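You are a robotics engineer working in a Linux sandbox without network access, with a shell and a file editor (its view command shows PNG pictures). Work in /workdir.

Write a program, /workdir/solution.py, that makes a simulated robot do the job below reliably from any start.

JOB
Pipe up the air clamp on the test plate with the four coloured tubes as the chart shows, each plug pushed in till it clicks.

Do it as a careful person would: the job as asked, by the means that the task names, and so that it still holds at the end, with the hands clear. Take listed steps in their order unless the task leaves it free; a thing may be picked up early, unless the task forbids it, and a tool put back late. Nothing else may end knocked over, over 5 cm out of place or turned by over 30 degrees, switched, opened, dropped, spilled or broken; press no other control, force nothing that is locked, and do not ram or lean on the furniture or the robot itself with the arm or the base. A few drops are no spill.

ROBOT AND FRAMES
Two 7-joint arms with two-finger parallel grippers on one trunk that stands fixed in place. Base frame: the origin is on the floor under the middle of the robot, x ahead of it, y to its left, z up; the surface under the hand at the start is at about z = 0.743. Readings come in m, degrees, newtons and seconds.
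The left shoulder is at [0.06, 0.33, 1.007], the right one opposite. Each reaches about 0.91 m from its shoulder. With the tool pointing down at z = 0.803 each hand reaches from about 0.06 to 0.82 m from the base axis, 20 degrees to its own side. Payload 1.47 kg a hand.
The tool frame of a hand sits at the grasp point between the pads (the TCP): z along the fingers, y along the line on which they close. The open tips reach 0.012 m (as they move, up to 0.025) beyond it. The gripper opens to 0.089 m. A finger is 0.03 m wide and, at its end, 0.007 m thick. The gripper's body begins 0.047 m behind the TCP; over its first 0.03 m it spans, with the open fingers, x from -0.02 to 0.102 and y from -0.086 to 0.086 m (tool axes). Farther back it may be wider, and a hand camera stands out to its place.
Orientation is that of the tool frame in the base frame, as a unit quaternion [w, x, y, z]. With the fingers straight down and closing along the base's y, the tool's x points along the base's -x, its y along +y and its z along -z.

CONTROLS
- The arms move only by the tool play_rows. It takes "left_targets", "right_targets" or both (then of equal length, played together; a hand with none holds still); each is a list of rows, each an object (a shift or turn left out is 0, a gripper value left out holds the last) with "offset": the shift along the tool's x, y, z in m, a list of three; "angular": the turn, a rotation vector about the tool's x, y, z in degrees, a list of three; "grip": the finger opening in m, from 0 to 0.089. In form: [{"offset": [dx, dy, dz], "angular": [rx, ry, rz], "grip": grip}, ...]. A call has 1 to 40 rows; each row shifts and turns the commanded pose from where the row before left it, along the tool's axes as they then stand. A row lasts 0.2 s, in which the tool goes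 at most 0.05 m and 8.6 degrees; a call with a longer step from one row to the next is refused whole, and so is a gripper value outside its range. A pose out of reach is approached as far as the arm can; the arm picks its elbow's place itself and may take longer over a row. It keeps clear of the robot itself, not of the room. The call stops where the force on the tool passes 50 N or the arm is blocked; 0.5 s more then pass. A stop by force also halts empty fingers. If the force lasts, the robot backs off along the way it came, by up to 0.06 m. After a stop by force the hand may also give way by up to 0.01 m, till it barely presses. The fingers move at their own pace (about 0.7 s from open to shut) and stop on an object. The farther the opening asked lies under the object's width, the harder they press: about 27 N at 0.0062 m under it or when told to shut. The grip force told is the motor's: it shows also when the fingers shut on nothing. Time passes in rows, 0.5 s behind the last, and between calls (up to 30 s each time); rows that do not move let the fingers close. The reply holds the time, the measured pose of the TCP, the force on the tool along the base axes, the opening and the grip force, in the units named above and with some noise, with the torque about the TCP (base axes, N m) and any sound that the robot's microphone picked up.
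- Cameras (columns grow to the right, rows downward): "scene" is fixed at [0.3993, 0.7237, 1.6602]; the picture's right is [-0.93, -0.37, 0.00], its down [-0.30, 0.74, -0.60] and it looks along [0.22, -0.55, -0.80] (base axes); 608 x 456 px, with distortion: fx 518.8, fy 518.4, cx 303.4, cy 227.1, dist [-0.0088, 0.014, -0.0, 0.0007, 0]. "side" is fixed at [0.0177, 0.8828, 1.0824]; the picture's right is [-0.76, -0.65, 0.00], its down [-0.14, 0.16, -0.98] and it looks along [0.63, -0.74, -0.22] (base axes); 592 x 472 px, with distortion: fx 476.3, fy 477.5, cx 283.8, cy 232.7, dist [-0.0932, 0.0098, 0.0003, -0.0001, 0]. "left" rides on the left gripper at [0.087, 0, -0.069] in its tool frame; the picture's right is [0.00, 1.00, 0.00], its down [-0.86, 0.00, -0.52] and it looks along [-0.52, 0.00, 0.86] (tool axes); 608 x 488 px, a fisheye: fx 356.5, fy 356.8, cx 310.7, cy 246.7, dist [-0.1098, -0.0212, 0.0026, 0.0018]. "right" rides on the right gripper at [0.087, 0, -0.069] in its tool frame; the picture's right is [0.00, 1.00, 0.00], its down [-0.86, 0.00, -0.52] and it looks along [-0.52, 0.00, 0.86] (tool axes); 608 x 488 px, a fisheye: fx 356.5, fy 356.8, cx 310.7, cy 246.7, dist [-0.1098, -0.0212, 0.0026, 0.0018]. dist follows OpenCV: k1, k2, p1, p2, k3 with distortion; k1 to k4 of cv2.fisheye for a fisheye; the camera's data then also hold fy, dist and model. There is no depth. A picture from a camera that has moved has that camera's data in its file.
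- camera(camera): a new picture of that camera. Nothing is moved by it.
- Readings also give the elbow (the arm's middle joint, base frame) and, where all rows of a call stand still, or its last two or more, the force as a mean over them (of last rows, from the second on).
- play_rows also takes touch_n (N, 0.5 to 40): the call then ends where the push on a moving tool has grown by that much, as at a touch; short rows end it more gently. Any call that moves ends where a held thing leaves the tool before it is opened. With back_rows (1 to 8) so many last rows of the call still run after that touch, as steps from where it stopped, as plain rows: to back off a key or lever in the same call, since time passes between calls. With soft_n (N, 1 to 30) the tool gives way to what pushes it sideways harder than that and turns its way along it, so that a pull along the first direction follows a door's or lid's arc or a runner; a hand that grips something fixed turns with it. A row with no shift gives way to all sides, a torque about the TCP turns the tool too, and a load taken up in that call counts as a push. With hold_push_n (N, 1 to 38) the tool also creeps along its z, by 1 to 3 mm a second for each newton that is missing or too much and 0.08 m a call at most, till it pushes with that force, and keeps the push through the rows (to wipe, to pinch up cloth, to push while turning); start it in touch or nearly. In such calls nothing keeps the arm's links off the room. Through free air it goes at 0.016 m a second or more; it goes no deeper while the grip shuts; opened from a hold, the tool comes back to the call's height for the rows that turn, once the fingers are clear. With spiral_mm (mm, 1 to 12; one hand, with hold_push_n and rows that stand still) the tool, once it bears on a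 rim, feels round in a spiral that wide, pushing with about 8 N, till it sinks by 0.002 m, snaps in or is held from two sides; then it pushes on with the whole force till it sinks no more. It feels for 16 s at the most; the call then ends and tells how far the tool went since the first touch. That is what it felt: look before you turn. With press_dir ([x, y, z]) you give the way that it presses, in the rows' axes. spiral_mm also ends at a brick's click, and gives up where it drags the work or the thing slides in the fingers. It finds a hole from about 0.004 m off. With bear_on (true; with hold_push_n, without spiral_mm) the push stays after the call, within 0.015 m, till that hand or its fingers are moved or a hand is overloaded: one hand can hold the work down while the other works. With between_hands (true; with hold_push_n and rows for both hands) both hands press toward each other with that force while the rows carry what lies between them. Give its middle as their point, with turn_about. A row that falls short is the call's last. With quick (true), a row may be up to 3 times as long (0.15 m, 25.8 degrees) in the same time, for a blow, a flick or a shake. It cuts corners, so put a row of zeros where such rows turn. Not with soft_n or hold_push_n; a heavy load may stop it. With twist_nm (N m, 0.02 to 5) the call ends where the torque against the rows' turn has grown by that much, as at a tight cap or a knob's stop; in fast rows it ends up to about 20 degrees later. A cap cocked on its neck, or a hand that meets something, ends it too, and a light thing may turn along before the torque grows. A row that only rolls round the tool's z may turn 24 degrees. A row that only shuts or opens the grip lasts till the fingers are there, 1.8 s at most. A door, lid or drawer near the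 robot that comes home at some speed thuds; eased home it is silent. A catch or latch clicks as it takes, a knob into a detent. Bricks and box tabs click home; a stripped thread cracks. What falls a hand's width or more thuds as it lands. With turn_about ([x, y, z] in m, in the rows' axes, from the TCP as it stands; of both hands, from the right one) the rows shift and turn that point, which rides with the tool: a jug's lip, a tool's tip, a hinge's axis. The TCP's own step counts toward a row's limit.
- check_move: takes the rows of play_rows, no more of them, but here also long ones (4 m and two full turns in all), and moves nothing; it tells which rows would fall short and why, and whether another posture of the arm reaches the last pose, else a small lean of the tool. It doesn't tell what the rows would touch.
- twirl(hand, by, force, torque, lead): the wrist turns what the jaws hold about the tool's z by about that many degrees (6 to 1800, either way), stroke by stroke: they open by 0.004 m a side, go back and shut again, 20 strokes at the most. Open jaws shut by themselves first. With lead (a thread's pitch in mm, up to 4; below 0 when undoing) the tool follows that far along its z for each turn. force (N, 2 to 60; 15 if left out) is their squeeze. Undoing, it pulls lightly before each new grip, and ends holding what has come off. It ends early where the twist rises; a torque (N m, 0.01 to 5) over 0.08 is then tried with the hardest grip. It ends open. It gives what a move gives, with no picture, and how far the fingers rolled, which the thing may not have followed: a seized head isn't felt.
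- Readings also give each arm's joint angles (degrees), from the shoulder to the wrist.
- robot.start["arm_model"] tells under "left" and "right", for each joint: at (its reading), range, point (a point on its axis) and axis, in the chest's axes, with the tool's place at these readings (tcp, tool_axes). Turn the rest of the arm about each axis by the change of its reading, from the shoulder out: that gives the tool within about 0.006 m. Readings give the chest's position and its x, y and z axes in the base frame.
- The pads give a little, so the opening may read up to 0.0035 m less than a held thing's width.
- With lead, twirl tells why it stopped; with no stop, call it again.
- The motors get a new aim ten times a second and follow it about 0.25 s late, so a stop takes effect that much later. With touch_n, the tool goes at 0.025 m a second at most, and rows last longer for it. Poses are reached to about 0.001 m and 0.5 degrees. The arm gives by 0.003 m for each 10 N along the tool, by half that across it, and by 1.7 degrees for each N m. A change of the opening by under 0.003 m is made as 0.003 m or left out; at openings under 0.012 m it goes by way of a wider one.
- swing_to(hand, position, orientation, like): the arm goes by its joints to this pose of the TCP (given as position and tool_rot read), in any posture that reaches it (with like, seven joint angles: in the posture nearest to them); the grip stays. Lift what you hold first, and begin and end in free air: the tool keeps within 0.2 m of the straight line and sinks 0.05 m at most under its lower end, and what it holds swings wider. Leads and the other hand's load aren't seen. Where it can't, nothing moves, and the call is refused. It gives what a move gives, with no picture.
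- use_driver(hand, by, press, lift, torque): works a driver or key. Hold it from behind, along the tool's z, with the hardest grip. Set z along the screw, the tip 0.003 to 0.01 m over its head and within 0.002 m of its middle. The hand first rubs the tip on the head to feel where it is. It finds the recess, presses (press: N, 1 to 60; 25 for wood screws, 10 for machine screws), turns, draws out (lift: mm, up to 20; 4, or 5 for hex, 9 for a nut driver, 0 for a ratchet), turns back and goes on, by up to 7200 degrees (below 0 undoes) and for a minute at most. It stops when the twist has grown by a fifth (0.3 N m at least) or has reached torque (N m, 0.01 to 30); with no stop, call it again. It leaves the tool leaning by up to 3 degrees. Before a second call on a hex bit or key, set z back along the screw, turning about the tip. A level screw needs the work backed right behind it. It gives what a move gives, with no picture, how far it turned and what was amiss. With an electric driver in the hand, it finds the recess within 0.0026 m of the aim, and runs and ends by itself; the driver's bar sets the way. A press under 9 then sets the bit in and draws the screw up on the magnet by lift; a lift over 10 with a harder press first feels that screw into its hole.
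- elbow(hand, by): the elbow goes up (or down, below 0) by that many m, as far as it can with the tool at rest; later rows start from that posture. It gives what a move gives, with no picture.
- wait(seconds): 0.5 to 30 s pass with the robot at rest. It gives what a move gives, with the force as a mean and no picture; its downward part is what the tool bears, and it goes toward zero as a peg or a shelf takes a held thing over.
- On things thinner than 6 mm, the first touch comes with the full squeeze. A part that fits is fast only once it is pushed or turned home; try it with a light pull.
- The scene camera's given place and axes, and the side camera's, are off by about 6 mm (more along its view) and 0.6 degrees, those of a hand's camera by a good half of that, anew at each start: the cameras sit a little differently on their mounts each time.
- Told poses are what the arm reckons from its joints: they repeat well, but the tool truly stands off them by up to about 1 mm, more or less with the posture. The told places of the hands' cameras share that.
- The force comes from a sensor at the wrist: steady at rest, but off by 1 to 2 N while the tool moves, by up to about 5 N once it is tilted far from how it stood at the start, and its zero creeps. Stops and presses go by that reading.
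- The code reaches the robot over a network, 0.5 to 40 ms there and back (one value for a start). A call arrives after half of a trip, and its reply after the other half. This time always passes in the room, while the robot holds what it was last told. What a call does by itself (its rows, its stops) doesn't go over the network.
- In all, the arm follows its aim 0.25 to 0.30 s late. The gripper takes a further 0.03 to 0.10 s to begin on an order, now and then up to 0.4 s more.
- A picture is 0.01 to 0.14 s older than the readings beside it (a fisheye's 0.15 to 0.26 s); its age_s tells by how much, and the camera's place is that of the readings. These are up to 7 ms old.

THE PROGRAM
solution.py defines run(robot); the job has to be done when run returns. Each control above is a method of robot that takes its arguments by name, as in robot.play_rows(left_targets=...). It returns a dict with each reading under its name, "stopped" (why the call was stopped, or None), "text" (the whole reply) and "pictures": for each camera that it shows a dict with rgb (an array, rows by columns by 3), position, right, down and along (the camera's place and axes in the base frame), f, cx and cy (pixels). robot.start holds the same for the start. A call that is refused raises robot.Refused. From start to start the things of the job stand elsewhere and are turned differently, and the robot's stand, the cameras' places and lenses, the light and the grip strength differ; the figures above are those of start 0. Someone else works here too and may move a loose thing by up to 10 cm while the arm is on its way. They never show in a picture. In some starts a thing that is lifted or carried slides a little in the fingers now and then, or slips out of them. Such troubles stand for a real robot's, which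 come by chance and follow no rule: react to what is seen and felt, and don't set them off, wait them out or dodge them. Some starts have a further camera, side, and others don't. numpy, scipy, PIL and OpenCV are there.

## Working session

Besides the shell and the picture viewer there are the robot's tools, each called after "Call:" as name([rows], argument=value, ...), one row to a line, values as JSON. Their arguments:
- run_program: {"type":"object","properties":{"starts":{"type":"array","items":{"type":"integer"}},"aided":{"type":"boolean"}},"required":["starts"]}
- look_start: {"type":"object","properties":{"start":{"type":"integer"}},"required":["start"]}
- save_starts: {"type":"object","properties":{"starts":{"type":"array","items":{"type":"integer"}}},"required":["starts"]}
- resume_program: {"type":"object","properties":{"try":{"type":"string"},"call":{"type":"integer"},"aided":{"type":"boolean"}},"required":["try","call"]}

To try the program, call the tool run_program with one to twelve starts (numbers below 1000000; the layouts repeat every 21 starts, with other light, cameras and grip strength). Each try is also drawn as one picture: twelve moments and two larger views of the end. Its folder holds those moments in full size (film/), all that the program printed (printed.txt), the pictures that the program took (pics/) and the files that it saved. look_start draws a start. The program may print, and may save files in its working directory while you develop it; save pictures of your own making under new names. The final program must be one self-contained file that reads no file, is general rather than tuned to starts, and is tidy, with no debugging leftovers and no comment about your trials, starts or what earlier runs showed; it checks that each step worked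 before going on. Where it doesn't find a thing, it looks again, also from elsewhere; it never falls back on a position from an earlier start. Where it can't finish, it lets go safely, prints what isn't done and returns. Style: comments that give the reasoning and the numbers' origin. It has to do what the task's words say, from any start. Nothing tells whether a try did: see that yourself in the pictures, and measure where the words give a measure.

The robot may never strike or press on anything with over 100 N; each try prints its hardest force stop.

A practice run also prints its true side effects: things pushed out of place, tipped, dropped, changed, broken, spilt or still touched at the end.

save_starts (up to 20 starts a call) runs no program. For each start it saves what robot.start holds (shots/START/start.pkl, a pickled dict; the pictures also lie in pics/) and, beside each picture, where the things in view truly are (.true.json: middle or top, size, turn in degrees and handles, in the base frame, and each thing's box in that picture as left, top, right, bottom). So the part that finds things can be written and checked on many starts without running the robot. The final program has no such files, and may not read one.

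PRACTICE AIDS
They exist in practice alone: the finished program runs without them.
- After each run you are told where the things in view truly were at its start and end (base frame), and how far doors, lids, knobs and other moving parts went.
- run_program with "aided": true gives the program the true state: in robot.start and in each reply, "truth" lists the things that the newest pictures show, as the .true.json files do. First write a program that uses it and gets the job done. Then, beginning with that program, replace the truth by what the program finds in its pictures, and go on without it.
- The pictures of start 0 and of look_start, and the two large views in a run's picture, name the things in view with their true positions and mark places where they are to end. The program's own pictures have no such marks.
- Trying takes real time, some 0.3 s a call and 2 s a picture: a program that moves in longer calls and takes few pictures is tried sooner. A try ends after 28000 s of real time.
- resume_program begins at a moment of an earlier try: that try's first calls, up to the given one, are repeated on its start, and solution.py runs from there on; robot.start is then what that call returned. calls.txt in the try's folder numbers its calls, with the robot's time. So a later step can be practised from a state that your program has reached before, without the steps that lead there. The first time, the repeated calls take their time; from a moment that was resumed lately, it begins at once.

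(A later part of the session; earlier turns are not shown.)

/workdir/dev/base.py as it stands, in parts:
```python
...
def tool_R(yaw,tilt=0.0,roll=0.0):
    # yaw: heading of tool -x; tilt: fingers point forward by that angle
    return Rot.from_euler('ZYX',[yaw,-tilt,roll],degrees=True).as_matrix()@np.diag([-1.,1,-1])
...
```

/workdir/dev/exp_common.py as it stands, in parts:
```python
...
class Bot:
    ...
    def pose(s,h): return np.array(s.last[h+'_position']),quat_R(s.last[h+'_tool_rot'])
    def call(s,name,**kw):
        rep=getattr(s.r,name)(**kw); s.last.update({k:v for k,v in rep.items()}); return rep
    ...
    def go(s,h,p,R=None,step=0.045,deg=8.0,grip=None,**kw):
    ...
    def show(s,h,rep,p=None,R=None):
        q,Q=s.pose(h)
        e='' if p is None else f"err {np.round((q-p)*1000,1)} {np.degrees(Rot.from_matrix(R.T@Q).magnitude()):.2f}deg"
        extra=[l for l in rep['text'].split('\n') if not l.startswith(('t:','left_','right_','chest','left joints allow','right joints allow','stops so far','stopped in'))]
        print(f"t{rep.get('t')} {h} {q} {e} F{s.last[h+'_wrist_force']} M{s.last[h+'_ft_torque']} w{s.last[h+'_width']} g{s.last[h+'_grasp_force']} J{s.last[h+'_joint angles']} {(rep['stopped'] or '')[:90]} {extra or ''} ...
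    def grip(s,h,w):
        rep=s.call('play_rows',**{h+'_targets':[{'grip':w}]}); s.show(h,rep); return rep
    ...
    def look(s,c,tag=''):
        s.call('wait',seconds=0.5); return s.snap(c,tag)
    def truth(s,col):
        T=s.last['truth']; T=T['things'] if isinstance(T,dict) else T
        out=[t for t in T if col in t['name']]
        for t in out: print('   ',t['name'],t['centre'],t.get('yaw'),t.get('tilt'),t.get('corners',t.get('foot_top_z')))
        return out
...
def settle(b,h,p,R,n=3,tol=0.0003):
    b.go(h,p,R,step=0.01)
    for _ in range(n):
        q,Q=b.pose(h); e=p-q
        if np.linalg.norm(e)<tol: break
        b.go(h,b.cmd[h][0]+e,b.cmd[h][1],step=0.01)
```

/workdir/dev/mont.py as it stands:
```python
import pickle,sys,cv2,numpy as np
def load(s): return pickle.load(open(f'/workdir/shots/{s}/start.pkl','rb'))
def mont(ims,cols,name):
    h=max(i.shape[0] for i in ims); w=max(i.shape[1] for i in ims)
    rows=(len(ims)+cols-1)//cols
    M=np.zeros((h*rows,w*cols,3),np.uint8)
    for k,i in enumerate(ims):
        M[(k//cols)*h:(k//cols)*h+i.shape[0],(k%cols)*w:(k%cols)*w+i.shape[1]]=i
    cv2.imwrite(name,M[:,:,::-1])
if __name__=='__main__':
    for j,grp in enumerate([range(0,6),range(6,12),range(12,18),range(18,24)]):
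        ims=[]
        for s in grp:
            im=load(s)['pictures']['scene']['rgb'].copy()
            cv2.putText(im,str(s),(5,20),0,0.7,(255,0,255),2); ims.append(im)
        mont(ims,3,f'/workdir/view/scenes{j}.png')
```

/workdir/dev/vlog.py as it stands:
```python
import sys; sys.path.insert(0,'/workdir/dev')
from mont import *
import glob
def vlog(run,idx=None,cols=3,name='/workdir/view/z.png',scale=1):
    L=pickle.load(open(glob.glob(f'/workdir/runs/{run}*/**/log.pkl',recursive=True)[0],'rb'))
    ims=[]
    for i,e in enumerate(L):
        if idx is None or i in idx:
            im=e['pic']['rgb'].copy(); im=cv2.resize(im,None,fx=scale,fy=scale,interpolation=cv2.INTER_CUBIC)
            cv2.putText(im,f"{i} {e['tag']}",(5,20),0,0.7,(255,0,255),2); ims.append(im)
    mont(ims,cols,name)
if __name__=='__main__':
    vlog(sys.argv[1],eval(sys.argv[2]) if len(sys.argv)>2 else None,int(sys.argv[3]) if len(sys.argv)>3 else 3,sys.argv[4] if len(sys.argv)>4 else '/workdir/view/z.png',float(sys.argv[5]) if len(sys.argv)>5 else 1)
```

```bash
cd /workdir && cat > dev/e7.py <<'EOF'
def run(robot):
    b=Bot(robot); h='left'
    R=tool_R(0,10)
    T=np.array([0.6750,0.2756,0.8092+0.003])
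    b.go(h,b.pose(h)[0]*[0,1,1]+[T[0]-0.004,0,0],R)
    settle(b,h,T+[-0.003,0.002,-0.002],R)
    rep=b.call('play_rows',left_targets=[{}]*3,hold_push_n=22,spiral_mm=5,press_dir=(R.T@[1,0,0]).tolist()); print(rep['text'].split('chest')[0][-600:]); print({k:v for k,v in rep.items() if not k.startswith(('left_','right_','chest','text','truth','pict'))}); b.show(h,rep,T,R)
    b.show(h,b.call('wait',seconds=0.5),T,R)
    b.look('left','in'); b.truth('green')
    b.grip(h,0.026); b.cmd[h]=b.pose(h)
    b.go(h,T+[-0.02,0,0.06],R); b.look('left','off'); tr=b.truth('green')
    b.go(h,[0.45,0.27,0.9],tool_R(90,5)); b.go(h,[0.39,0.27,0.83],tool_R(180,0)); b.look('left','free'); tr=b.truth('green')
    P=np.array(min((t for t in tr if 'plug' in t['name']),key=lambda t:t['centre'][0])['centre'])
    E=np.array(min([t for t in tr if 'tube' in t['name']][0]['corners'],key=lambda c:c[0]))
    d=(P-E)/np.linalg.norm(P-E); yaw=np.degrees(np.arctan2(d[1],d[0]))%360; pitch=np.degrees(np.arcsin(d[2])); print(P,d,yaw,pitch)
    th=10; R=tool_R(yaw,th+pitch); n=np.cross(d,np.cross([0,0,1],d)); n/=np.linalg.norm(n)
    F=P+(0.009-0.003)*d+n*(-0.0065+0.001+0.032*np.sin(np.radians(th)))
    G=F-R@[-0.016,0,0.025]
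    b.go(h,G+[0,0,0.04],R); b.look('left','above')
    b.go(h,G+[0,0,0.004],R,step=0.01)
    b.go(h,G+[0,0,-0.001],R,step=0.001,touch_n=2)
    G=b.pose(h)[0]; tip=R.T@(P+0.021*d-G); tip[1]=0; print('tip in tool',tip)
    b.grip(h,0.0); b.look('left','shut'); b.truth('green')
    A=np.array([0.68,0.2755,0.79])
    for yw,x,y,z in [(170,0.42,0.29,0.80),(135,0.44,0.38,0.83),(90,0.50,0.44,0.83),(45,0.58,0.44,0.83),(0,0.63,0.3905,0.82)]:
        Rk=tool_R(yw,th); b.go(h,np.array([x,y,z])+[0,0,0.02],Rk,step=0.02,deg=6); b.look('scene','arc'); b.truth('green')
    R=tool_R(0,10); T=np.array([0.710,0.3906,0.790])-R@tip
    settle(b,h,T+[-0.035,0,0],R); b.look('left','front'); b.truth('green')
    settle(b,h,T+[-0.003,0,0],R); b.look('side','near'); b.truth('green')
    rep=b.call('play_rows',left_targets=[{}]*3,hold_push_n=22,spiral_mm=5,press_dir=(R.T@[1,0,0]).tolist()); b.show(h,rep,T,R)
    b.look('left','in'); b.look('side','in'); b.truth('green')
    b.grip(h,0.026); b.cmd[h]=b.pose(h)
    b.go(h,T+[-0.02,0,0.06],R); b.look('left','off');
    b.go(h,[0.5,0.3,0.98],R); b.look('left','off'); b.look('side','off'); b.truth('green')
EOF
cat dev/base.py dev/exp_common.py dev/e7.py > solution.py
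```

```text
(no output)
```

Call:
resume_program(try="007_start0", call=125, aided=true)

```text
start 0: the program ran to its end; ended at 185 s after 65 calls; force stops 0; side effects: none; picture: runs/009_start0/film.png
truly, at the start (base frame, m): yellow air tube middle [0.646, -0.219, 0.753]; yellow plug middle [0.553, -0.091, 0.752], turned 27.0 degrees; blue air tube middle [0.692, 0.156, 0.75]; blue plug middle [0.685, 0.318, 0.752], turned -1.0 degrees; blue plug middle [0.677, -0.005, 0.752], turned 178.0 degrees; red air tube middle [0.621, -0.145, 0.75]; red plug middle [0.62, 0.087, 0.752], turned 0.0 degrees; red plug middle [0.597, -0.376, 0.752], turned 5.0 degrees; green air tube middle [0.654, 0.336, 0.75]; green plug middle [0.639, 0.493, 0.752], turned 2.0 degrees; green plug middle [0.645, 0.179, 0.752], turned -180.0 degrees
truly, at the end (base frame, m): yellow air tube middle [0.646, -0.219, 0.753]; yellow plug middle [0.553, -0.091, 0.752], turned 27.0 degrees; yellow plug middle [0.736, -0.349, 0.752], turned -138.0 degrees; blue air tube middle [0.692, 0.156, 0.75]; blue plug middle [0.685, 0.318, 0.752], turned -1.0 degrees; blue plug middle [0.677, -0.005, 0.752], turned 178.0 degrees; red air tube middle [0.621, -0.145, 0.75]; red plug middle [0.62, 0.087, 0.752], turned 0.0 degrees; red plug middle [0.597, -0.376, 0.752], turned 5.0 degrees; green air tube middle [0.619, 0.333, 0.782]; green plug middle [0.701, 0.275, 0.79], turned -53.0 degrees; green plug middle [0.702, 0.39, 0.79], turned 86.0 degrees
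.1 -1.4] 0.48deg F[-0.2, 0.7, -0.5] M[-0.11, -0.05, 0.0] w0.0128 g27.1 J[-32.8, 30.3, 28.4, 109.9, -21.5, 35.1, -171.8]  
    green air tube [0.598, 0.324, 0.781] None None [[0.636, 0.391, 0.79], [0.557, 0.364, 0.776], [0.582, 0.28, 0.776], [0.683, 0.275, 0.789]]
    green plug [0.701, 0.275, 0.79] -52.0 91 [0.782, 0.797]
    green plug [0.654, 0.391, 0.79] 110.0 92 [0.782, 0.798]
t169.2 left [0.6719 0.3909 0.8114] err [-0.2  0.3 -1.9] 0.44deg F[-0.2, 0.8, -0.7] M[-0.11, -0.06, -0.01] w0.0128 g27.2 J[-29.9, 35.7, 27.2, 101.5, -22.7, 38.4, -171.3]  
t169.9 left [0.6721 0.3909 0.8136] err [-0.2  0.6 -1.6] 0.48deg F[-0.2, 0.7, -0.4] M[-0.11, -0.04, -0.01] w0.0128 g27.6 J[-30.0, 35.5, 27.4, 101.4, -22.5, 38.6, -171.4]  
t170.6 left [0.6721 0.3908 0.8134] err [-0.2  0.8 -1.5] 0.48deg F[0.0, 0.6, -0.6] M[-0.08, -0.02, 0.0] w0.0128 g26.8 J[-30.0, 35.5, 27.4, 101.4, -22.5, 38.6, -171.4]  
    green air tube [0.612, 0.33, 0.781] None None [[0.667, 0.391, 0.79], [0.58, 0.369, 0.775], [0.583, 0.289, 0.775], [0.683, 0.275, 0.789]]
    green plug [0.701, 0.275, 0.79] -52.0 91 [0.782, 0.797]
    green plug [0.686, 0.391, 0.79] 110.0 92 [0.782, 0.798]
t175.7 left [0.6916 0.3904 0.8142] err [16.5 -0.2  0.9] 5.31deg F[-1.0, 0.7, -0.4] M[-0.05, -0.06, 0.02] w0.0128 g26.8 J[-26.7, 41.3, 26.7, 89.7, -22.1, 49.4, -172.4] stopped in row 3 (left hand): it sank and bears again, or is held from two sides; the comm ['the left tool went since the first touch: [0.0123, -0.0001, 0.0016]', 'heard: snap']
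    green air tube [0.619, 0.333, 0.783] None None [[0.683, 0.39, 0.79], [0.593, 0.374, 0.779], [0.584, 0.294, 0.777], [0.683, 0.275, 0.789]]
    green plug [0.701, 0.275, 0.79] -53.0 91 [0.782, 0.797]
    green plug [0.702, 0.39, 0.79] 85.0 89 [0.783, 0.798]
t178.7 left [0.6916 0.3904 0.8142]  F[-0.5, 0.3, -0.4] M[-0.06, -0.08, -0.01] w0.0259 g0.1 J[-26.7, 41.3, 26.7, 89.6, -22.1, 49.4, -172.4]  
t179.8 left [0.6548 0.3908 0.8734] err [-0.3  0.2  0.1] 0.42deg F[0.1, 0.7, -0.2] M[-0.12, 0.0, -0.02] w0.0259 g0.0 J[-33.8, 26.5, 31.1, 105.0, -18.3, 42.9, -174.3]  
t182.8 left [0.5001 0.3    0.9795] err [ 0.1  0.  -0.5] 0.33deg F[-0.4, 1.0, -0.4] M[-0.16, -0.06, -0.03] w0.0259 g0.1 J[-114.6, 24.1, 124.7, 130.4, -26.4, 56.2, -155.8]  
    green air tube [0.619, 0.333, 0.782] None None [[0.683, 0.39, 0.79], [0.593, 0.374, 0.779], [0.584, 0.294, 0.777], [0.683, 0.275, 0.789]]
    green plug [0.701, 0.275, 0.79] -53.0 91 [0.782, 0.797]
    green plug [0.702, 0.39, 0.79] 86.0 89 [0.783, 0.798]
```

```bash
cd /workdir; cat runs/009*/printed.txt | sed -E 's/ J\[[^]]*\]//; s/stopped in row ([0-9]+).*the c/STOP\1/' | cut -c1-420 | grep -v "air tube" | grep -v "^right_\|^left_"; python3 dev/vlog.py 009 "[0,1,2,3,4,6,8,10,11,13,15,16]" 4
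```

```text
t121.6 left [0.6716 0.2772 0.8093] err [ 0.6 -0.4  0.2] 0.43deg F[-0.1, 0.5, -0.6] M[-0.08, -0.04, -0.02] w0.0128 g26.9  
t122.3 left [0.6717 0.2773 0.8103] err [-0.3 -0.3  0.1] 0.43deg F[-0.1, 0.7, -0.6] M[-0.11, -0.04, -0.03] w0.0128 g26.6  
t123.1 left [0.6727 0.2781 0.8099] err [ 0.4  0.2 -0.2] 0.43deg F[-0.3, 0.8, -0.7] M[-0.12, -0.06, -0.03] w0.0128 g27.2  
t123.8 left [0.6719 0.2773 0.8114] err [ 0.3 -0.1  1. ] 0.43deg F[-0.3, 0.8, -0.7] M[-0.11, -0.06, -0.02] w0.0128 g27.1  
t124.5 left [0.6718 0.2774 0.8098] err [ 0.1 -0.3  0.6] 0.43deg F[-0.2, 0.8, -0.6] M[-0.12, -0.06, -0.02] w0.0128 g26.8  
0128
left joints allow a turn about the tool's z of: [30.0, -360.0]
the left tool went since the first touch: [0.0147, -0.002, 0.0036]

{'stopped': 'STOP3ommanded pose is now the measured one'}
t130.2 left [0.6897 0.2754 0.813 ] err [14.7 -0.2  0.8] 5.77deg F[-1.5, 0.4, -0.8] M[-0.05, -0.1, 0.0] w0.0128 g26.7 STOP3omm ['the left tool went since the first touch: [0.0147, -0.002, 0.0036]', 'heard: snap']
t131.2 left [0.6897 0.2754 0.813 ] err [14.7 -0.2  0.8] 5.77deg F[-1.8, 0.4, -0.9] M[-0.07, -0.11, 0.0] w0.0128 g26.9  
    green plug [0.701, 0.275, 0.79] -90.0 90 [0.783, 0.797]
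    green plug [0.38, 0.269, 0.744] -67.0 92 [0.736, 0.752]
t133.2 left [0.6901 0.2753 0.8131]  F[-0.5, 0.4, -0.4] M[-0.06, -0.08, -0.01] w0.0259 g0.2  
t134.2 left [0.6548 0.2763 0.8718] err [-0.2  0.7 -0.4] 0.27deg F[-0.1, 0.4, 0.2] M[-0.06, -0.05, -0.01] w0.0259 g0.1  
    green plug [0.701, 0.275, 0.789] -32.0 93 [0.781, 0.797]
    green plug [0.38, 0.269, 0.744] -67.0 92 [0.737, 0.752]
t138.2 left [0.4495 0.2695 0.8991] err [-0.5 -0.5 -0.9] 0.20deg F[-0.2, 0.2, -0.5] M[-0.02, -0.02, -0.01] w0.0259 g0.1  
t141.1 left [0.3903 0.2702 0.8297] err [ 0.3  0.2 -0.3] 0.26deg F[-0.6, 0.2, -0.4] M[-0.04, -0.09, 0.0] w0.0259 g0.1  
    green plug [0.701, 0.275, 0.789] -32.0 93 [0.781, 0.797]
    green plug [0.38, 0.269, 0.744] -67.0 92 [0.737, 0.752]
[0.38  0.269 0.744] [-1.  0.  0.] 180.0 0.0
t143.0 left [0.394  0.2691 0.8055] err [-0.1  0.1 -0.4] 0.21deg F[-0.9, -1.0, 0.1] M[0.14, -0.14, -0.02] w0.0259 g0.0  
t145.4 left [0.3932 0.2686 0.7689] err [-0.9 -0.4 -1. ] 0.29deg F[-0.5, -0.8, 0.3] M[0.11, -0.09, -0.02] w0.0259 g0.1  
t146.8 left [0.3939 0.2687 0.7673] err [-0.2 -0.3  2.4] 0.39deg F[-0.7, -0.6, 0.4] M[0.08, -0.1, -0.02] w0.0259 g0.0 STOP5 
tip in tool [-0.03032379  0.          0.02900634]
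t147.9 left [0.3938 0.2685 0.7675]  F[-0.9, -1.3, 1.0] M[0.07, -0.07, -0.02] w0.0128 g27.3  
    green plug [0.701, 0.275, 0.789] -32.0 93 [0.781, 0.797]
    green plug [0.38, 0.268, 0.744] -68.0 93 [0.736, 0.753]
t150.3 left [0.4204 0.2907 0.8194] err [ 0.4  0.7 -0.6] 0.43deg F[-1.0, -0.5, -0.4] M[0.08, -0.09, -0.02] w0.0128 g26.7  
    green plug [0.701, 0.275, 0.789] -36.0 92 [0.782, 0.797]
    green plug [0.406, 0.293, 0.797] -73.0 93 [0.788, 0.805]
t153.0 left [0.4408 0.3809 0.849 ] err [ 0.8  0.9 -1. ] 0.63deg F[-0.4, -0.6, -0.6] M[0.09, -0.07, -0.01] w0.0128 g27.0  
    green plug [0.701, 0.275, 0.789] -42.0 92 [0.782, 0.797]
    green plug [0.43, 0.39, 0.826] -108.0 93 [0.818, 0.834]
t156.2 left [0.5005 0.4407 0.8483] err [ 0.5  0.7 -1.7] 0.52deg F[-0.6, 0.3, -0.5] M[-0.06, -0.11, 0.0] w0.0128 g27.3  
    green plug [0.701, 0.275, 0.79] -50.0 92 [0.782, 0.797]
    green plug [0.5, 0.454, 0.826] -154.0 93 [0.817, 0.834]
t159.3 left [0.5806 0.4408 0.8479] err [ 0.6  0.8 -2.1] 0.42deg F[-0.3, 0.7, -0.6] M[-0.1, -0.07, 0.0] w0.0128 g26.6  
    green plug [0.701, 0.275, 0.79] -51.0 91 [0.782, 0.797]
    green plug [0.59, 0.45, 0.825] 157.0 92 [0.817, 0.833]
t162.5 left [0.6299 0.3907 0.839 ] err [-0.1  0.2 -1. ] 0.35deg F[-0.4, 0.6, -0.6] M[-0.11, -0.09, 0.0] w0.0128 g27.3  
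    green plug [0.701, 0.275, 0.79] -52.0 91 [0.782, 0.797]
    green plug [0.644, 0.391, 0.815] 110.0 92 [0.807, 0.823]
t164.7 left [0.6406 0.3909 0.8122] err [ 0.5  0.3 -1.1] 0.35deg F[0.0, 0.7, -0.4] M[-0.11, -0.03, 0.0] w0.0128 g26.9  
t165.4 left [0.6393 0.3907 0.813 ] err [-0.3  0.4 -1.4] 0.44deg F[0.0, 0.7, -0.7] M[-0.11, -0.03, 0.0] w0.0128 g26.7  
t166.1 left [0.6403 0.3911 0.8127] err [-0.1  0.9 -2. ] 0.48deg F[-0.1, 0.6, -0.7] M[-0.09, -0.04, -0.01] w0.0128 g26.6  
t166.8 left [0.6404 0.3908 0.8139] err [ 0.2  1.1 -1.4] 0.48deg F[-0.2, 0.7, -0.5] M[-0.11, -0.05, 0.0] w0.0128 g27.1  
    green plug [0.701, 0.275, 0.79] -52.0 91 [0.782, 0.797]
    green plug [0.654, 0.391, 0.79] 110.0 92 [0.782, 0.798]
t169.2 left [0.6719 0.3909 0.8114] err [-0.2  0.3 -1.9] 0.44deg F[-0.2, 0.8, -0.7] M[-0.11, -0.06, -0.01] w0.0128 g27.2  
t169.9 left [0.6721 0.3909 0.8136] err [-0.2  0.6 -1.6] 0.48deg F[-0.2, 0.7, -0.4] M[-0.11, -0.04, -0.01] w0.0128 g27.6  
t170.6 left [0.6721 0.3908 0.8134] err [-0.2  0.8 -1.5] 0.48deg F[0.0, 0.6, -0.6] M[-0.08, -0.02, 0.0] w0.0128 g26.8  
    green plug [0.701, 0.275, 0.79] -52.0 91 [0.782, 0.797]
    green plug [0.686, 0.391, 0.79] 110.0 92 [0.782, 0.798]
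t175.7 left [0.6916 0.3904 0.8142] err [16.5 -0.2  0.9] 5.31deg F[-1.0, 0.7, -0.4] M[-0.05, -0.06, 0.02] w0.0128 g26.8 STOP3omm ['the left tool went since the first touch: [0.0123, -0.0001, 0.0016]', 'heard: snap']
    green plug [0.701, 0.275, 0.79] -53.0 91 [0.782, 0.797]
    green plug [0.702, 0.39, 0.79] 85.0 89 [0.783, 0.798]
t178.7 left [0.6916 0.3904 0.8142]  F[-0.5, 0.3, -0.4] M[-0.06, -0.08, -0.01] w0.0259 g0.1  
t179.8 left [0.6548 0.3908 0.8734] err [-0.3  0.2  0.1] 0.42deg F[0.1, 0.7, -0.2] M[-0.12, 0.0, -0.02] w0.0259 g0.0  
t182.8 left [0.5001 0.3    0.9795] err [ 0.1  0.  -0.5] 0.33deg F[-0.4, 1.0, -0.4] M[-0.16, -0.06, -0.03] w0.0259 g0.1  
    green plug [0.701, 0.275, 0.79] -53.0 91 [0.782, 0.797]
    green plug [0.702, 0.39, 0.79] 86.0 89 [0.783, 0.798]
```

```bash
cd /workdir; ls; ls dev runs shots | head -100; cat dev/base.py; cat dev/exp_common.py
```

```text
dev
pics
runs
shots
solution.py
start0
view
dev:
base.py
e1.py
e2.py
e3.py
e4.py
e5.py
e6.py
e7.py
exp_common.py
mont.py
t1.py
t2.py
t3.py
t4.py
t5.py
t6.py
truths.py
vlog.py
z1.py

runs:
003_start0
004_start0
005_start0
006_start0
007_start0
007_start21
008_start0
009_start0

shots:
0
1
10
11
12
13
14
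15
16
17
18
19
2
20
21
22
23
24
25
26
27
28
29
3
30
31
32
33
34
35
36
37
38
39
4
5
6
7
8
9
import numpy as np, cv2, pickle, json
from scipy.spatial.transform import Rotation as Rot

def quat_R(q): return Rot.from_quat([q[1],q[2],q[3],q[0]]).as_matrix()
def R_quat(R):
    x,y,z,w=Rot.from_matrix(R).as_quat(); return [float(w),float(x),float(y),float(z)]
def tool_R(yaw,tilt=0.0,roll=0.0):
    # yaw: heading of tool -x; tilt: fingers point forward by that angle
    return Rot.from_euler('ZYX',[yaw,-tilt,roll],degrees=True).as_matrix()@np.diag([-1.,1,-1])
class Cam:
    def __init__(s,p):
        s.p=np.array(p['position'],float); R=np.array([p['right'],p['down'],p['along']],float).T
        u,_,vt=np.linalg.svd(R); s.R=u@vt
        s.K=np.array([[p['f'],0,p['cx']],[0,p.get('fy',p['f']),p['cy']],[0,0,1.]]); s.D=np.array(p['dist'],float); s.fish=p['model']=='fisheye'
        s.rgb=p.get('rgb')
    def proj(s,P):
        P=np.asarray(P,float); sh=P.shape[:-1]; Q=(P.reshape(-1,3)-s.p)@s.R
        if s.fish:
            r=np.hypot(Q[:,0],Q[:,1])+1e-12; th=np.arctan2(r,Q[:,2]); t2=th*th; k=s.D
            td=th*(1+t2*(k[0]+t2*(k[1]+t2*(k[2]+t2*k[3]))))
            xy=Q[:,:2]*(td/r)[:,None]
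        else:
            x=Q[:,0]/Q[:,2]; y=Q[:,1]/Q[:,2]; r2=x*x+y*y; k1,k2,p1,p2,k3=s.D
            g=1+r2*(k1+r2*(k2+r2*k3))
            xy=np.stack([x*g+2*p1*x*y+p2*(r2+2*x*x),y*g+p1*(r2+2*y*y)+2*p2*x*y],1)
        return (xy*[s.K[0,0],s.K[1,1]]+s.K[:2,2]).reshape(sh+(2,))
    def ray(s,uv):
        uv=np.asarray(uv,float); sh=uv.shape[:-1]; a=uv.reshape(-1,1,2)
        n=(cv2.fisheye.undistortPoints(a,s.K,s.D) if s.fish else cv2.undistortPoints(a,s.K,s.D)).reshape(-1,2)
        d=np.c_[n,np.ones(len(n))]@s.R.T
        return (d/np.linalg.norm(d,axis=1)[:,None]).reshape(sh+(3,))
    def on_z(s,uv,z):
        d=s.ray(uv); return s.p+d*((z-s.p[2])/d[...,2])[...,None]
import time
class Bot:
    def __init__(s,robot):
        s.r=robot; s.last=dict(robot.start); s.log=[]; s.n=0; s.cmd={h:s.pose(h) for h in ('left','right')}
    def pose(s,h): return np.array(s.last[h+'_position']),quat_R(s.last[h+'_tool_rot'])
    def call(s,name,**kw):
        rep=getattr(s.r,name)(**kw); s.last.update({k:v for k,v in rep.items()}); return rep
    def rows(s,h,p,R,step=0.045,deg=8.0,grip=None,start=None):
        p0,R0=start or s.cmd[h]
        rv=Rot.from_matrix(R0.T@R).as_rotvec()
        n=int(max(1,np.ceil(np.linalg.norm(p-p0)/step),np.ceil(np.degrees(np.linalg.norm(rv))/deg)))
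        out=[]; Rk=R0
        for k in range(n):
            row={'offset':(Rk.T@(p-p0)/n).tolist(),'angular':np.degrees(rv/n).tolist()}
            if grip is not None: row['grip']=grip
            out.append(row); Rk=Rk@Rot.from_rotvec(rv/n).as_matrix()
        return out
    def go(s,h,p,R=None,step=0.045,deg=8.0,grip=None,**kw):
        p=np.array(p,float)
        if R is None: R=s.cmd[h][1]
        rows=s.rows(h,p,R,step,deg,grip)
        for i in range(0,len(rows),40):
            rep=s.call('play_rows',**{h+'_targets':rows[i:i+40]},**kw)
            if rep['stopped']: break
        s.cmd[h]=s.pose(h) if (rep['stopped'] or 'out of reach' in rep['text']) else (p,R)
        s.show(h,rep,p,R)
        return rep
    def show(s,h,rep,p=None,R=None):
        q,Q=s.pose(h)
        e='' if p is None else f"err {np.round((q-p)*1000,1)} {np.degrees(Rot.from_matrix(R.T@Q).magnitude()):.2f}deg"
        extra=[l for l in rep['text'].split('\n') if not l.startswith(('t:','left_','right_','chest','left joints allow','right joints allow','stops so far','stopped in'))]
        print(f"t{rep.get('t')} {h} {q} {e} F{s.last[h+'_wrist_force']} M{s.last[h+'_ft_torque']} w{s.last[h+'_width']} g{s.last[h+'_grasp_force']} J{s.last[h+'_joint angles']} {(rep['stopped'] or '')[:90]} {extra or ''}")
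    def grip(s,h,w):
        rep=s.call('play_rows',**{h+'_targets':[{'grip':w}]}); s.show(h,rep); return rep
    def snap(s,c,tag=''):
        rep=s.call('camera',camera=c); pic=rep['pictures'][c]
        s.log.append(dict(tag=tag,cam=c,pic=pic,read={k:v for k,v in s.last.items() if k not in('pictures',)}))
        pickle.dump(s.log,open('log.pkl','wb'))
        return pic

    def look(s,c,tag=''):
        s.call('wait',seconds=0.5); return s.snap(c,tag)
    def truth(s,col):
        T=s.last['truth']; T=T['things'] if isinstance(T,dict) else T
        out=[t for t in T if col in t['name']]
        for t in out: print('   ',t['name'],t['centre'],t.get('yaw'),t.get('tilt'),t.get('corners',t.get('foot_top_z')))
        return out
def heading(yaw,pitch=0):
    a,b=np.radians([yaw,pitch]); return np.array([np.cos(a)*np.cos(b),np.sin(a)*np.cos(b),np.sin(b)])
def settle(b,h,p,R,n=3,tol=0.0003):
    b.go(h,p,R,step=0.01)
    for _ in range(n):
        q,Q=b.pose(h); e=p-q
        if np.linalg.norm(e)<tol: break
        b.go(h,b.cmd[h][0]+e,b.cmd[h][1],step=0.01)
```

```bash
cd /workdir; cat dev/e7.py; cat dev/t6.py; cat dev/vlog.py; cat dev/mont.py; cat dev/truths.py
```

```text
def run(robot):
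    b=Bot(robot); h='left'
    R=tool_R(0,10)
    T=np.array([0.6750,0.2756,0.8092+0.003])
    b.go(h,b.pose(h)[0]*[0,1,1]+[T[0]-0.004,0,0],R)
    settle(b,h,T+[-0.003,0.002,-0.002],R)
    rep=b.call('play_rows',left_targets=[{}]*3,hold_push_n=22,spiral_mm=5,press_dir=(R.T@[1,0,0]).tolist()); print(rep['text'].split('chest')[0][-600:]); print({k:v for k,v in rep.items() if not k.startswith(('left_','right_','chest','text','truth','pict'))}); b.show(h,rep,T,R)
    b.show(h,b.call('wait',seconds=0.5),T,R)
    b.look('left','in'); b.truth('green')
    b.grip(h,0.026); b.cmd[h]=b.pose(h)
    b.go(h,T+[-0.02,0,0.06],R); b.look('left','off'); tr=b.truth('green')
    b.go(h,[0.45,0.27,0.9],tool_R(90,5)); b.go(h,[0.39,0.27,0.83],tool_R(180,0)); b.look('left','free'); tr=b.truth('green')
    P=np.array(min((t for t in tr if 'plug' in t['name']),key=lambda t:t['centre'][0])['centre'])
    E=np.array(min([t for t in tr if 'tube' in t['name']][0]['corners'],key=lambda c:c[0]))
    d=(P-E)/np.linalg.norm(P-E); yaw=np.degrees(np.arctan2(d[1],d[0]))%360; pitch=np.degrees(np.arcsin(d[2])); print(P,d,yaw,pitch)
    th=10; R=tool_R(yaw,th+pitch); n=np.cross(d,np.cross([0,0,1],d)); n/=np.linalg.norm(n)
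    F=P+(0.009-0.003)*d+n*(-0.0065+0.001+0.032*np.sin(np.radians(th)))
    G=F-R@[-0.016,0,0.025]
    b.go(h,G+[0,0,0.04],R); b.look('left','above')
    b.go(h,G+[0,0,0.004],R,step=0.01)
    b.go(h,G+[0,0,-0.001],R,step=0.001,touch_n=2)
    G=b.pose(h)[0]; tip=R.T@(P+0.021*d-G); tip[1]=0; print('tip in tool',tip)
    b.grip(h,0.0); b.look('left','shut'); b.truth('green')
    A=np.array([0.68,0.2755,0.79])
    for yw,x,y,z in [(170,0.42,0.29,0.80),(135,0.44,0.38,0.83),(90,0.50,0.44,0.83),(45,0.58,0.44,0.83),(0,0.63,0.3905,0.82)]:
        Rk=tool_R(yw,th); b.go(h,np.array([x,y,z])+[0,0,0.02],Rk,step=0.02,deg=6); b.look('scene','arc'); b.truth('green')
    R=tool_R(0,10); T=np.array([0.710,0.3906,0.790])-R@tip
    settle(b,h,T+[-0.035,0,0],R); b.look('left','front'); b.truth('green')
    settle(b,h,T+[-0.003,0,0],R); b.look('side','near'); b.truth('green')
    rep=b.call('play_rows',left_targets=[{}]*3,hold_push_n=22,spiral_mm=5,press_dir=(R.T@[1,0,0]).tolist()); b.show(h,rep,T,R)
    b.look('left','in'); b.look('side','in'); b.truth('green')
    b.grip(h,0.026); b.cmd[h]=b.pose(h)
    b.go(h,T+[-0.02,0,0.06],R); b.look('left','off');
    b.go(h,[0.5,0.3,0.98],R); b.look('left','off'); b.look('side','off'); b.truth('green')
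import sys; sys.path.insert(0,'/workdir/dev')
from base import *; from mont import *
from scipy.optimize import least_squares
np.set_printoptions(suppress=True,precision=4,linewidth=150)
ports=dict(M=(.712,.392,.787),G=(.711,.277,.787),OUT=(.711,.226,.787),P=(.711,.100,.787),A=(.710,.049,.787),B=(.710,-.001,.787),REAR=(.709,-.111,.787),NOSE=(.708,-.268,.787))
RES=0.00025
def patch(C,P,half):
    g=np.arange(-half,half+1e-9,RES); Y,Z=np.meshgrid(-g,-g)
    pts=np.stack([np.zeros_like(Y),Y,Z],-1)+P
    uv=C.proj(pts).astype(np.float32)
    return cv2.remap(C.rgb,uv[...,0],uv[...,1],cv2.INTER_CUBIC).astype(np.float32),g
g=np.arange(-0.011,0.011+1e-9,RES); Y,Z=np.meshgrid(g,g)
hexr=np.maximum(abs(Z),abs(Z)*0.5+abs(Y)*0.866)
ring=cv2.GaussianBlur(((hexr<0.0082)&(hexr>0.005)).astype(np.float32),(0,0),2)
def find(C,P):
    im,g2=patch(C,P,0.022)
    f=np.log((im[...,0]+im[...,1]+16)/(2*im[...,2]+16))
    s=cv2.matchTemplate(f,ring,cv2.TM_CCOEFF_NORMED)
    j,i=np.unravel_index(s.argmax(),s.shape)
    if not(0<i<s.shape[1]-1 and 0<j<s.shape[0]-1): return None,0
    di=(s[j,i-1]-s[j,i+1])/(2*(s[j,i-1]-2*s[j,i]+s[j,i+1])); dj=(s[j-1,i]-s[j+1,i])/(2*(s[j-1,i]-2*s[j,i]+s[j+1,i]))
    c=(s.shape[0]-1)/2
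    return C.proj(P+[0,-(i+di-c)*RES,-(j+dj-c)*RES]),s.max()
for run in sys.argv[1:]:
    L=pickle.load(open(f'/workdir/runs/{run}/log.pkl','rb'))
    obs=[]
    for k,e in enumerate(L):
        if e['tag'] not in('cal','far'): continue
        C=Cam(e['pic'])
        for n,P in ports.items():
            P=np.array(P); uv=C.proj(P)
            if not(15<uv[0]<593 and 15<uv[1]<470): continue
            u,s=find(C,P)
            if s>0.85: obs.append((k,n,u,s))
    names=list(ports)
    def cam(k,x):
        C=Cam(L[k]['pic']); d=x[:6] if L[k]['cam']=='left' else x[6:12]
        C.p=C.p+C.R@d[:3]; C.R=C.R@Rot.from_rotvec(d[3:]).as_matrix(); return C
    def res(x):
        cs={k:cam(k,x) for k in {o[0] for o in obs}}
        r=[(cs[k].proj(x[12+3*names.index(n):][:3])-u)/0.5 for k,n,u,s in obs]
        return np.r_[np.ravel(r),x[:12]/np.tile([.003]*3+[.006]*3,2)]
    x0=np.r_[np.zeros(12),np.ravel(list(ports.values()))]
    o=least_squares(res,x0,x_scale=1e-3,loss='soft_l1')
    print(len(obs)); print(o.x[:12].reshape(2,6)*1000); P=o.x[12:].reshape(-1,3); print(P); print('rms px',np.std(o.fun[:-12])*0.5)
    r=o.fun[:-12].reshape(-1,2)*0.5
    for k in sorted({o[0] for o in obs}):
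        m=np.array([q[0]==k for q in obs]); print(k,m.sum(),r[m].mean(0).round(1),r[m].std(0).round(1),end=' | ')
    a=np.polyfit(P[:,1],P[:,0],1); print('\n',np.degrees(np.arctan(a[0])),P[:,0]-np.polyval(a,P[:,1]),np.diff(P[:,1]))
    for k in (0,1,2,5,6,14,15,16,19):
        e=L[k]; h=e['cam']; C=Cam(e['pic']); p=np.array(e['read'][h+'_position']); R=quat_R(e['read'][h+'_tool_rot'])
        print(h,R.T@(C.p-p),R.T@C.R[:,2],R.T@C.R[:,0])
import sys; sys.path.insert(0,'/workdir/dev')
from mont import *
import glob
def vlog(run,idx=None,cols=3,name='/workdir/view/z.png',scale=1):
    L=pickle.load(open(glob.glob(f'/workdir/runs/{run}*/**/log.pkl',recursive=True)[0],'rb'))
    ims=[]
    for i,e in enumerate(L):
        if idx is None or i in idx:
            im=e['pic']['rgb'].copy(); im=cv2.resize(im,None,fx=scale,fy=scale,interpolation=cv2.INTER_CUBIC)
            cv2.putText(im,f"{i} {e['tag']}",(5,20),0,0.7,(255,0,255),2); ims.append(im)
    mont(ims,cols,name)
if __name__=='__main__':
    vlog(sys.argv[1],eval(sys.argv[2]) if len(sys.argv)>2 else None,int(sys.argv[3]) if len(sys.argv)>3 else 3,sys.argv[4] if len(sys.argv)>4 else '/workdir/view/z.png',float(sys.argv[5]) if len(sys.argv)>5 else 1)
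import pickle,sys,cv2,numpy as np
def load(s): return pickle.load(open(f'/workdir/shots/{s}/start.pkl','rb'))
def mont(ims,cols,name):
    h=max(i.shape[0] for i in ims); w=max(i.shape[1] for i in ims)
    rows=(len(ims)+cols-1)//cols
    M=np.zeros((h*rows,w*cols,3),np.uint8)
    for k,i in enumerate(ims):
        M[(k//cols)*h:(k//cols)*h+i.shape[0],(k%cols)*w:(k%cols)*w+i.shape[1]]=i
    cv2.imwrite(name,M[:,:,::-1])
if __name__=='__main__':
    for j,grp in enumerate([range(0,6),range(6,12),range(12,18),range(18,24)]):
        ims=[]
        for s in grp:
            im=load(s)['pictures']['scene']['rgb'].copy()
            cv2.putText(im,str(s),(5,20),0,0.7,(255,0,255),2); ims.append(im)
        mont(ims,3,f'/workdir/view/scenes{j}.png')
import json,glob,numpy as np
def things(s):
    out={}
    for f in glob.glob(f'/workdir/shots/{s}/pics/*.true.json'):
        for t in json.load(open(f))['things']:
            out[(t['name'],tuple(t['centre']))]=t
    return [out[k] for k in sorted(out)]
if __name__=='__main__':
    names=set()
    for s in range(40):
        T=things(s)
        names|={t['name'] for t in T}
        print(s,' | '.join(f"{t['name'][0]} {t['centre'][0]:.3f},{t['centre'][1]:.3f},{t['centre'][2]:.3f} {t['yaw']:.0f}" for t in T if 'plug' in t['name']))
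    print(names)
```

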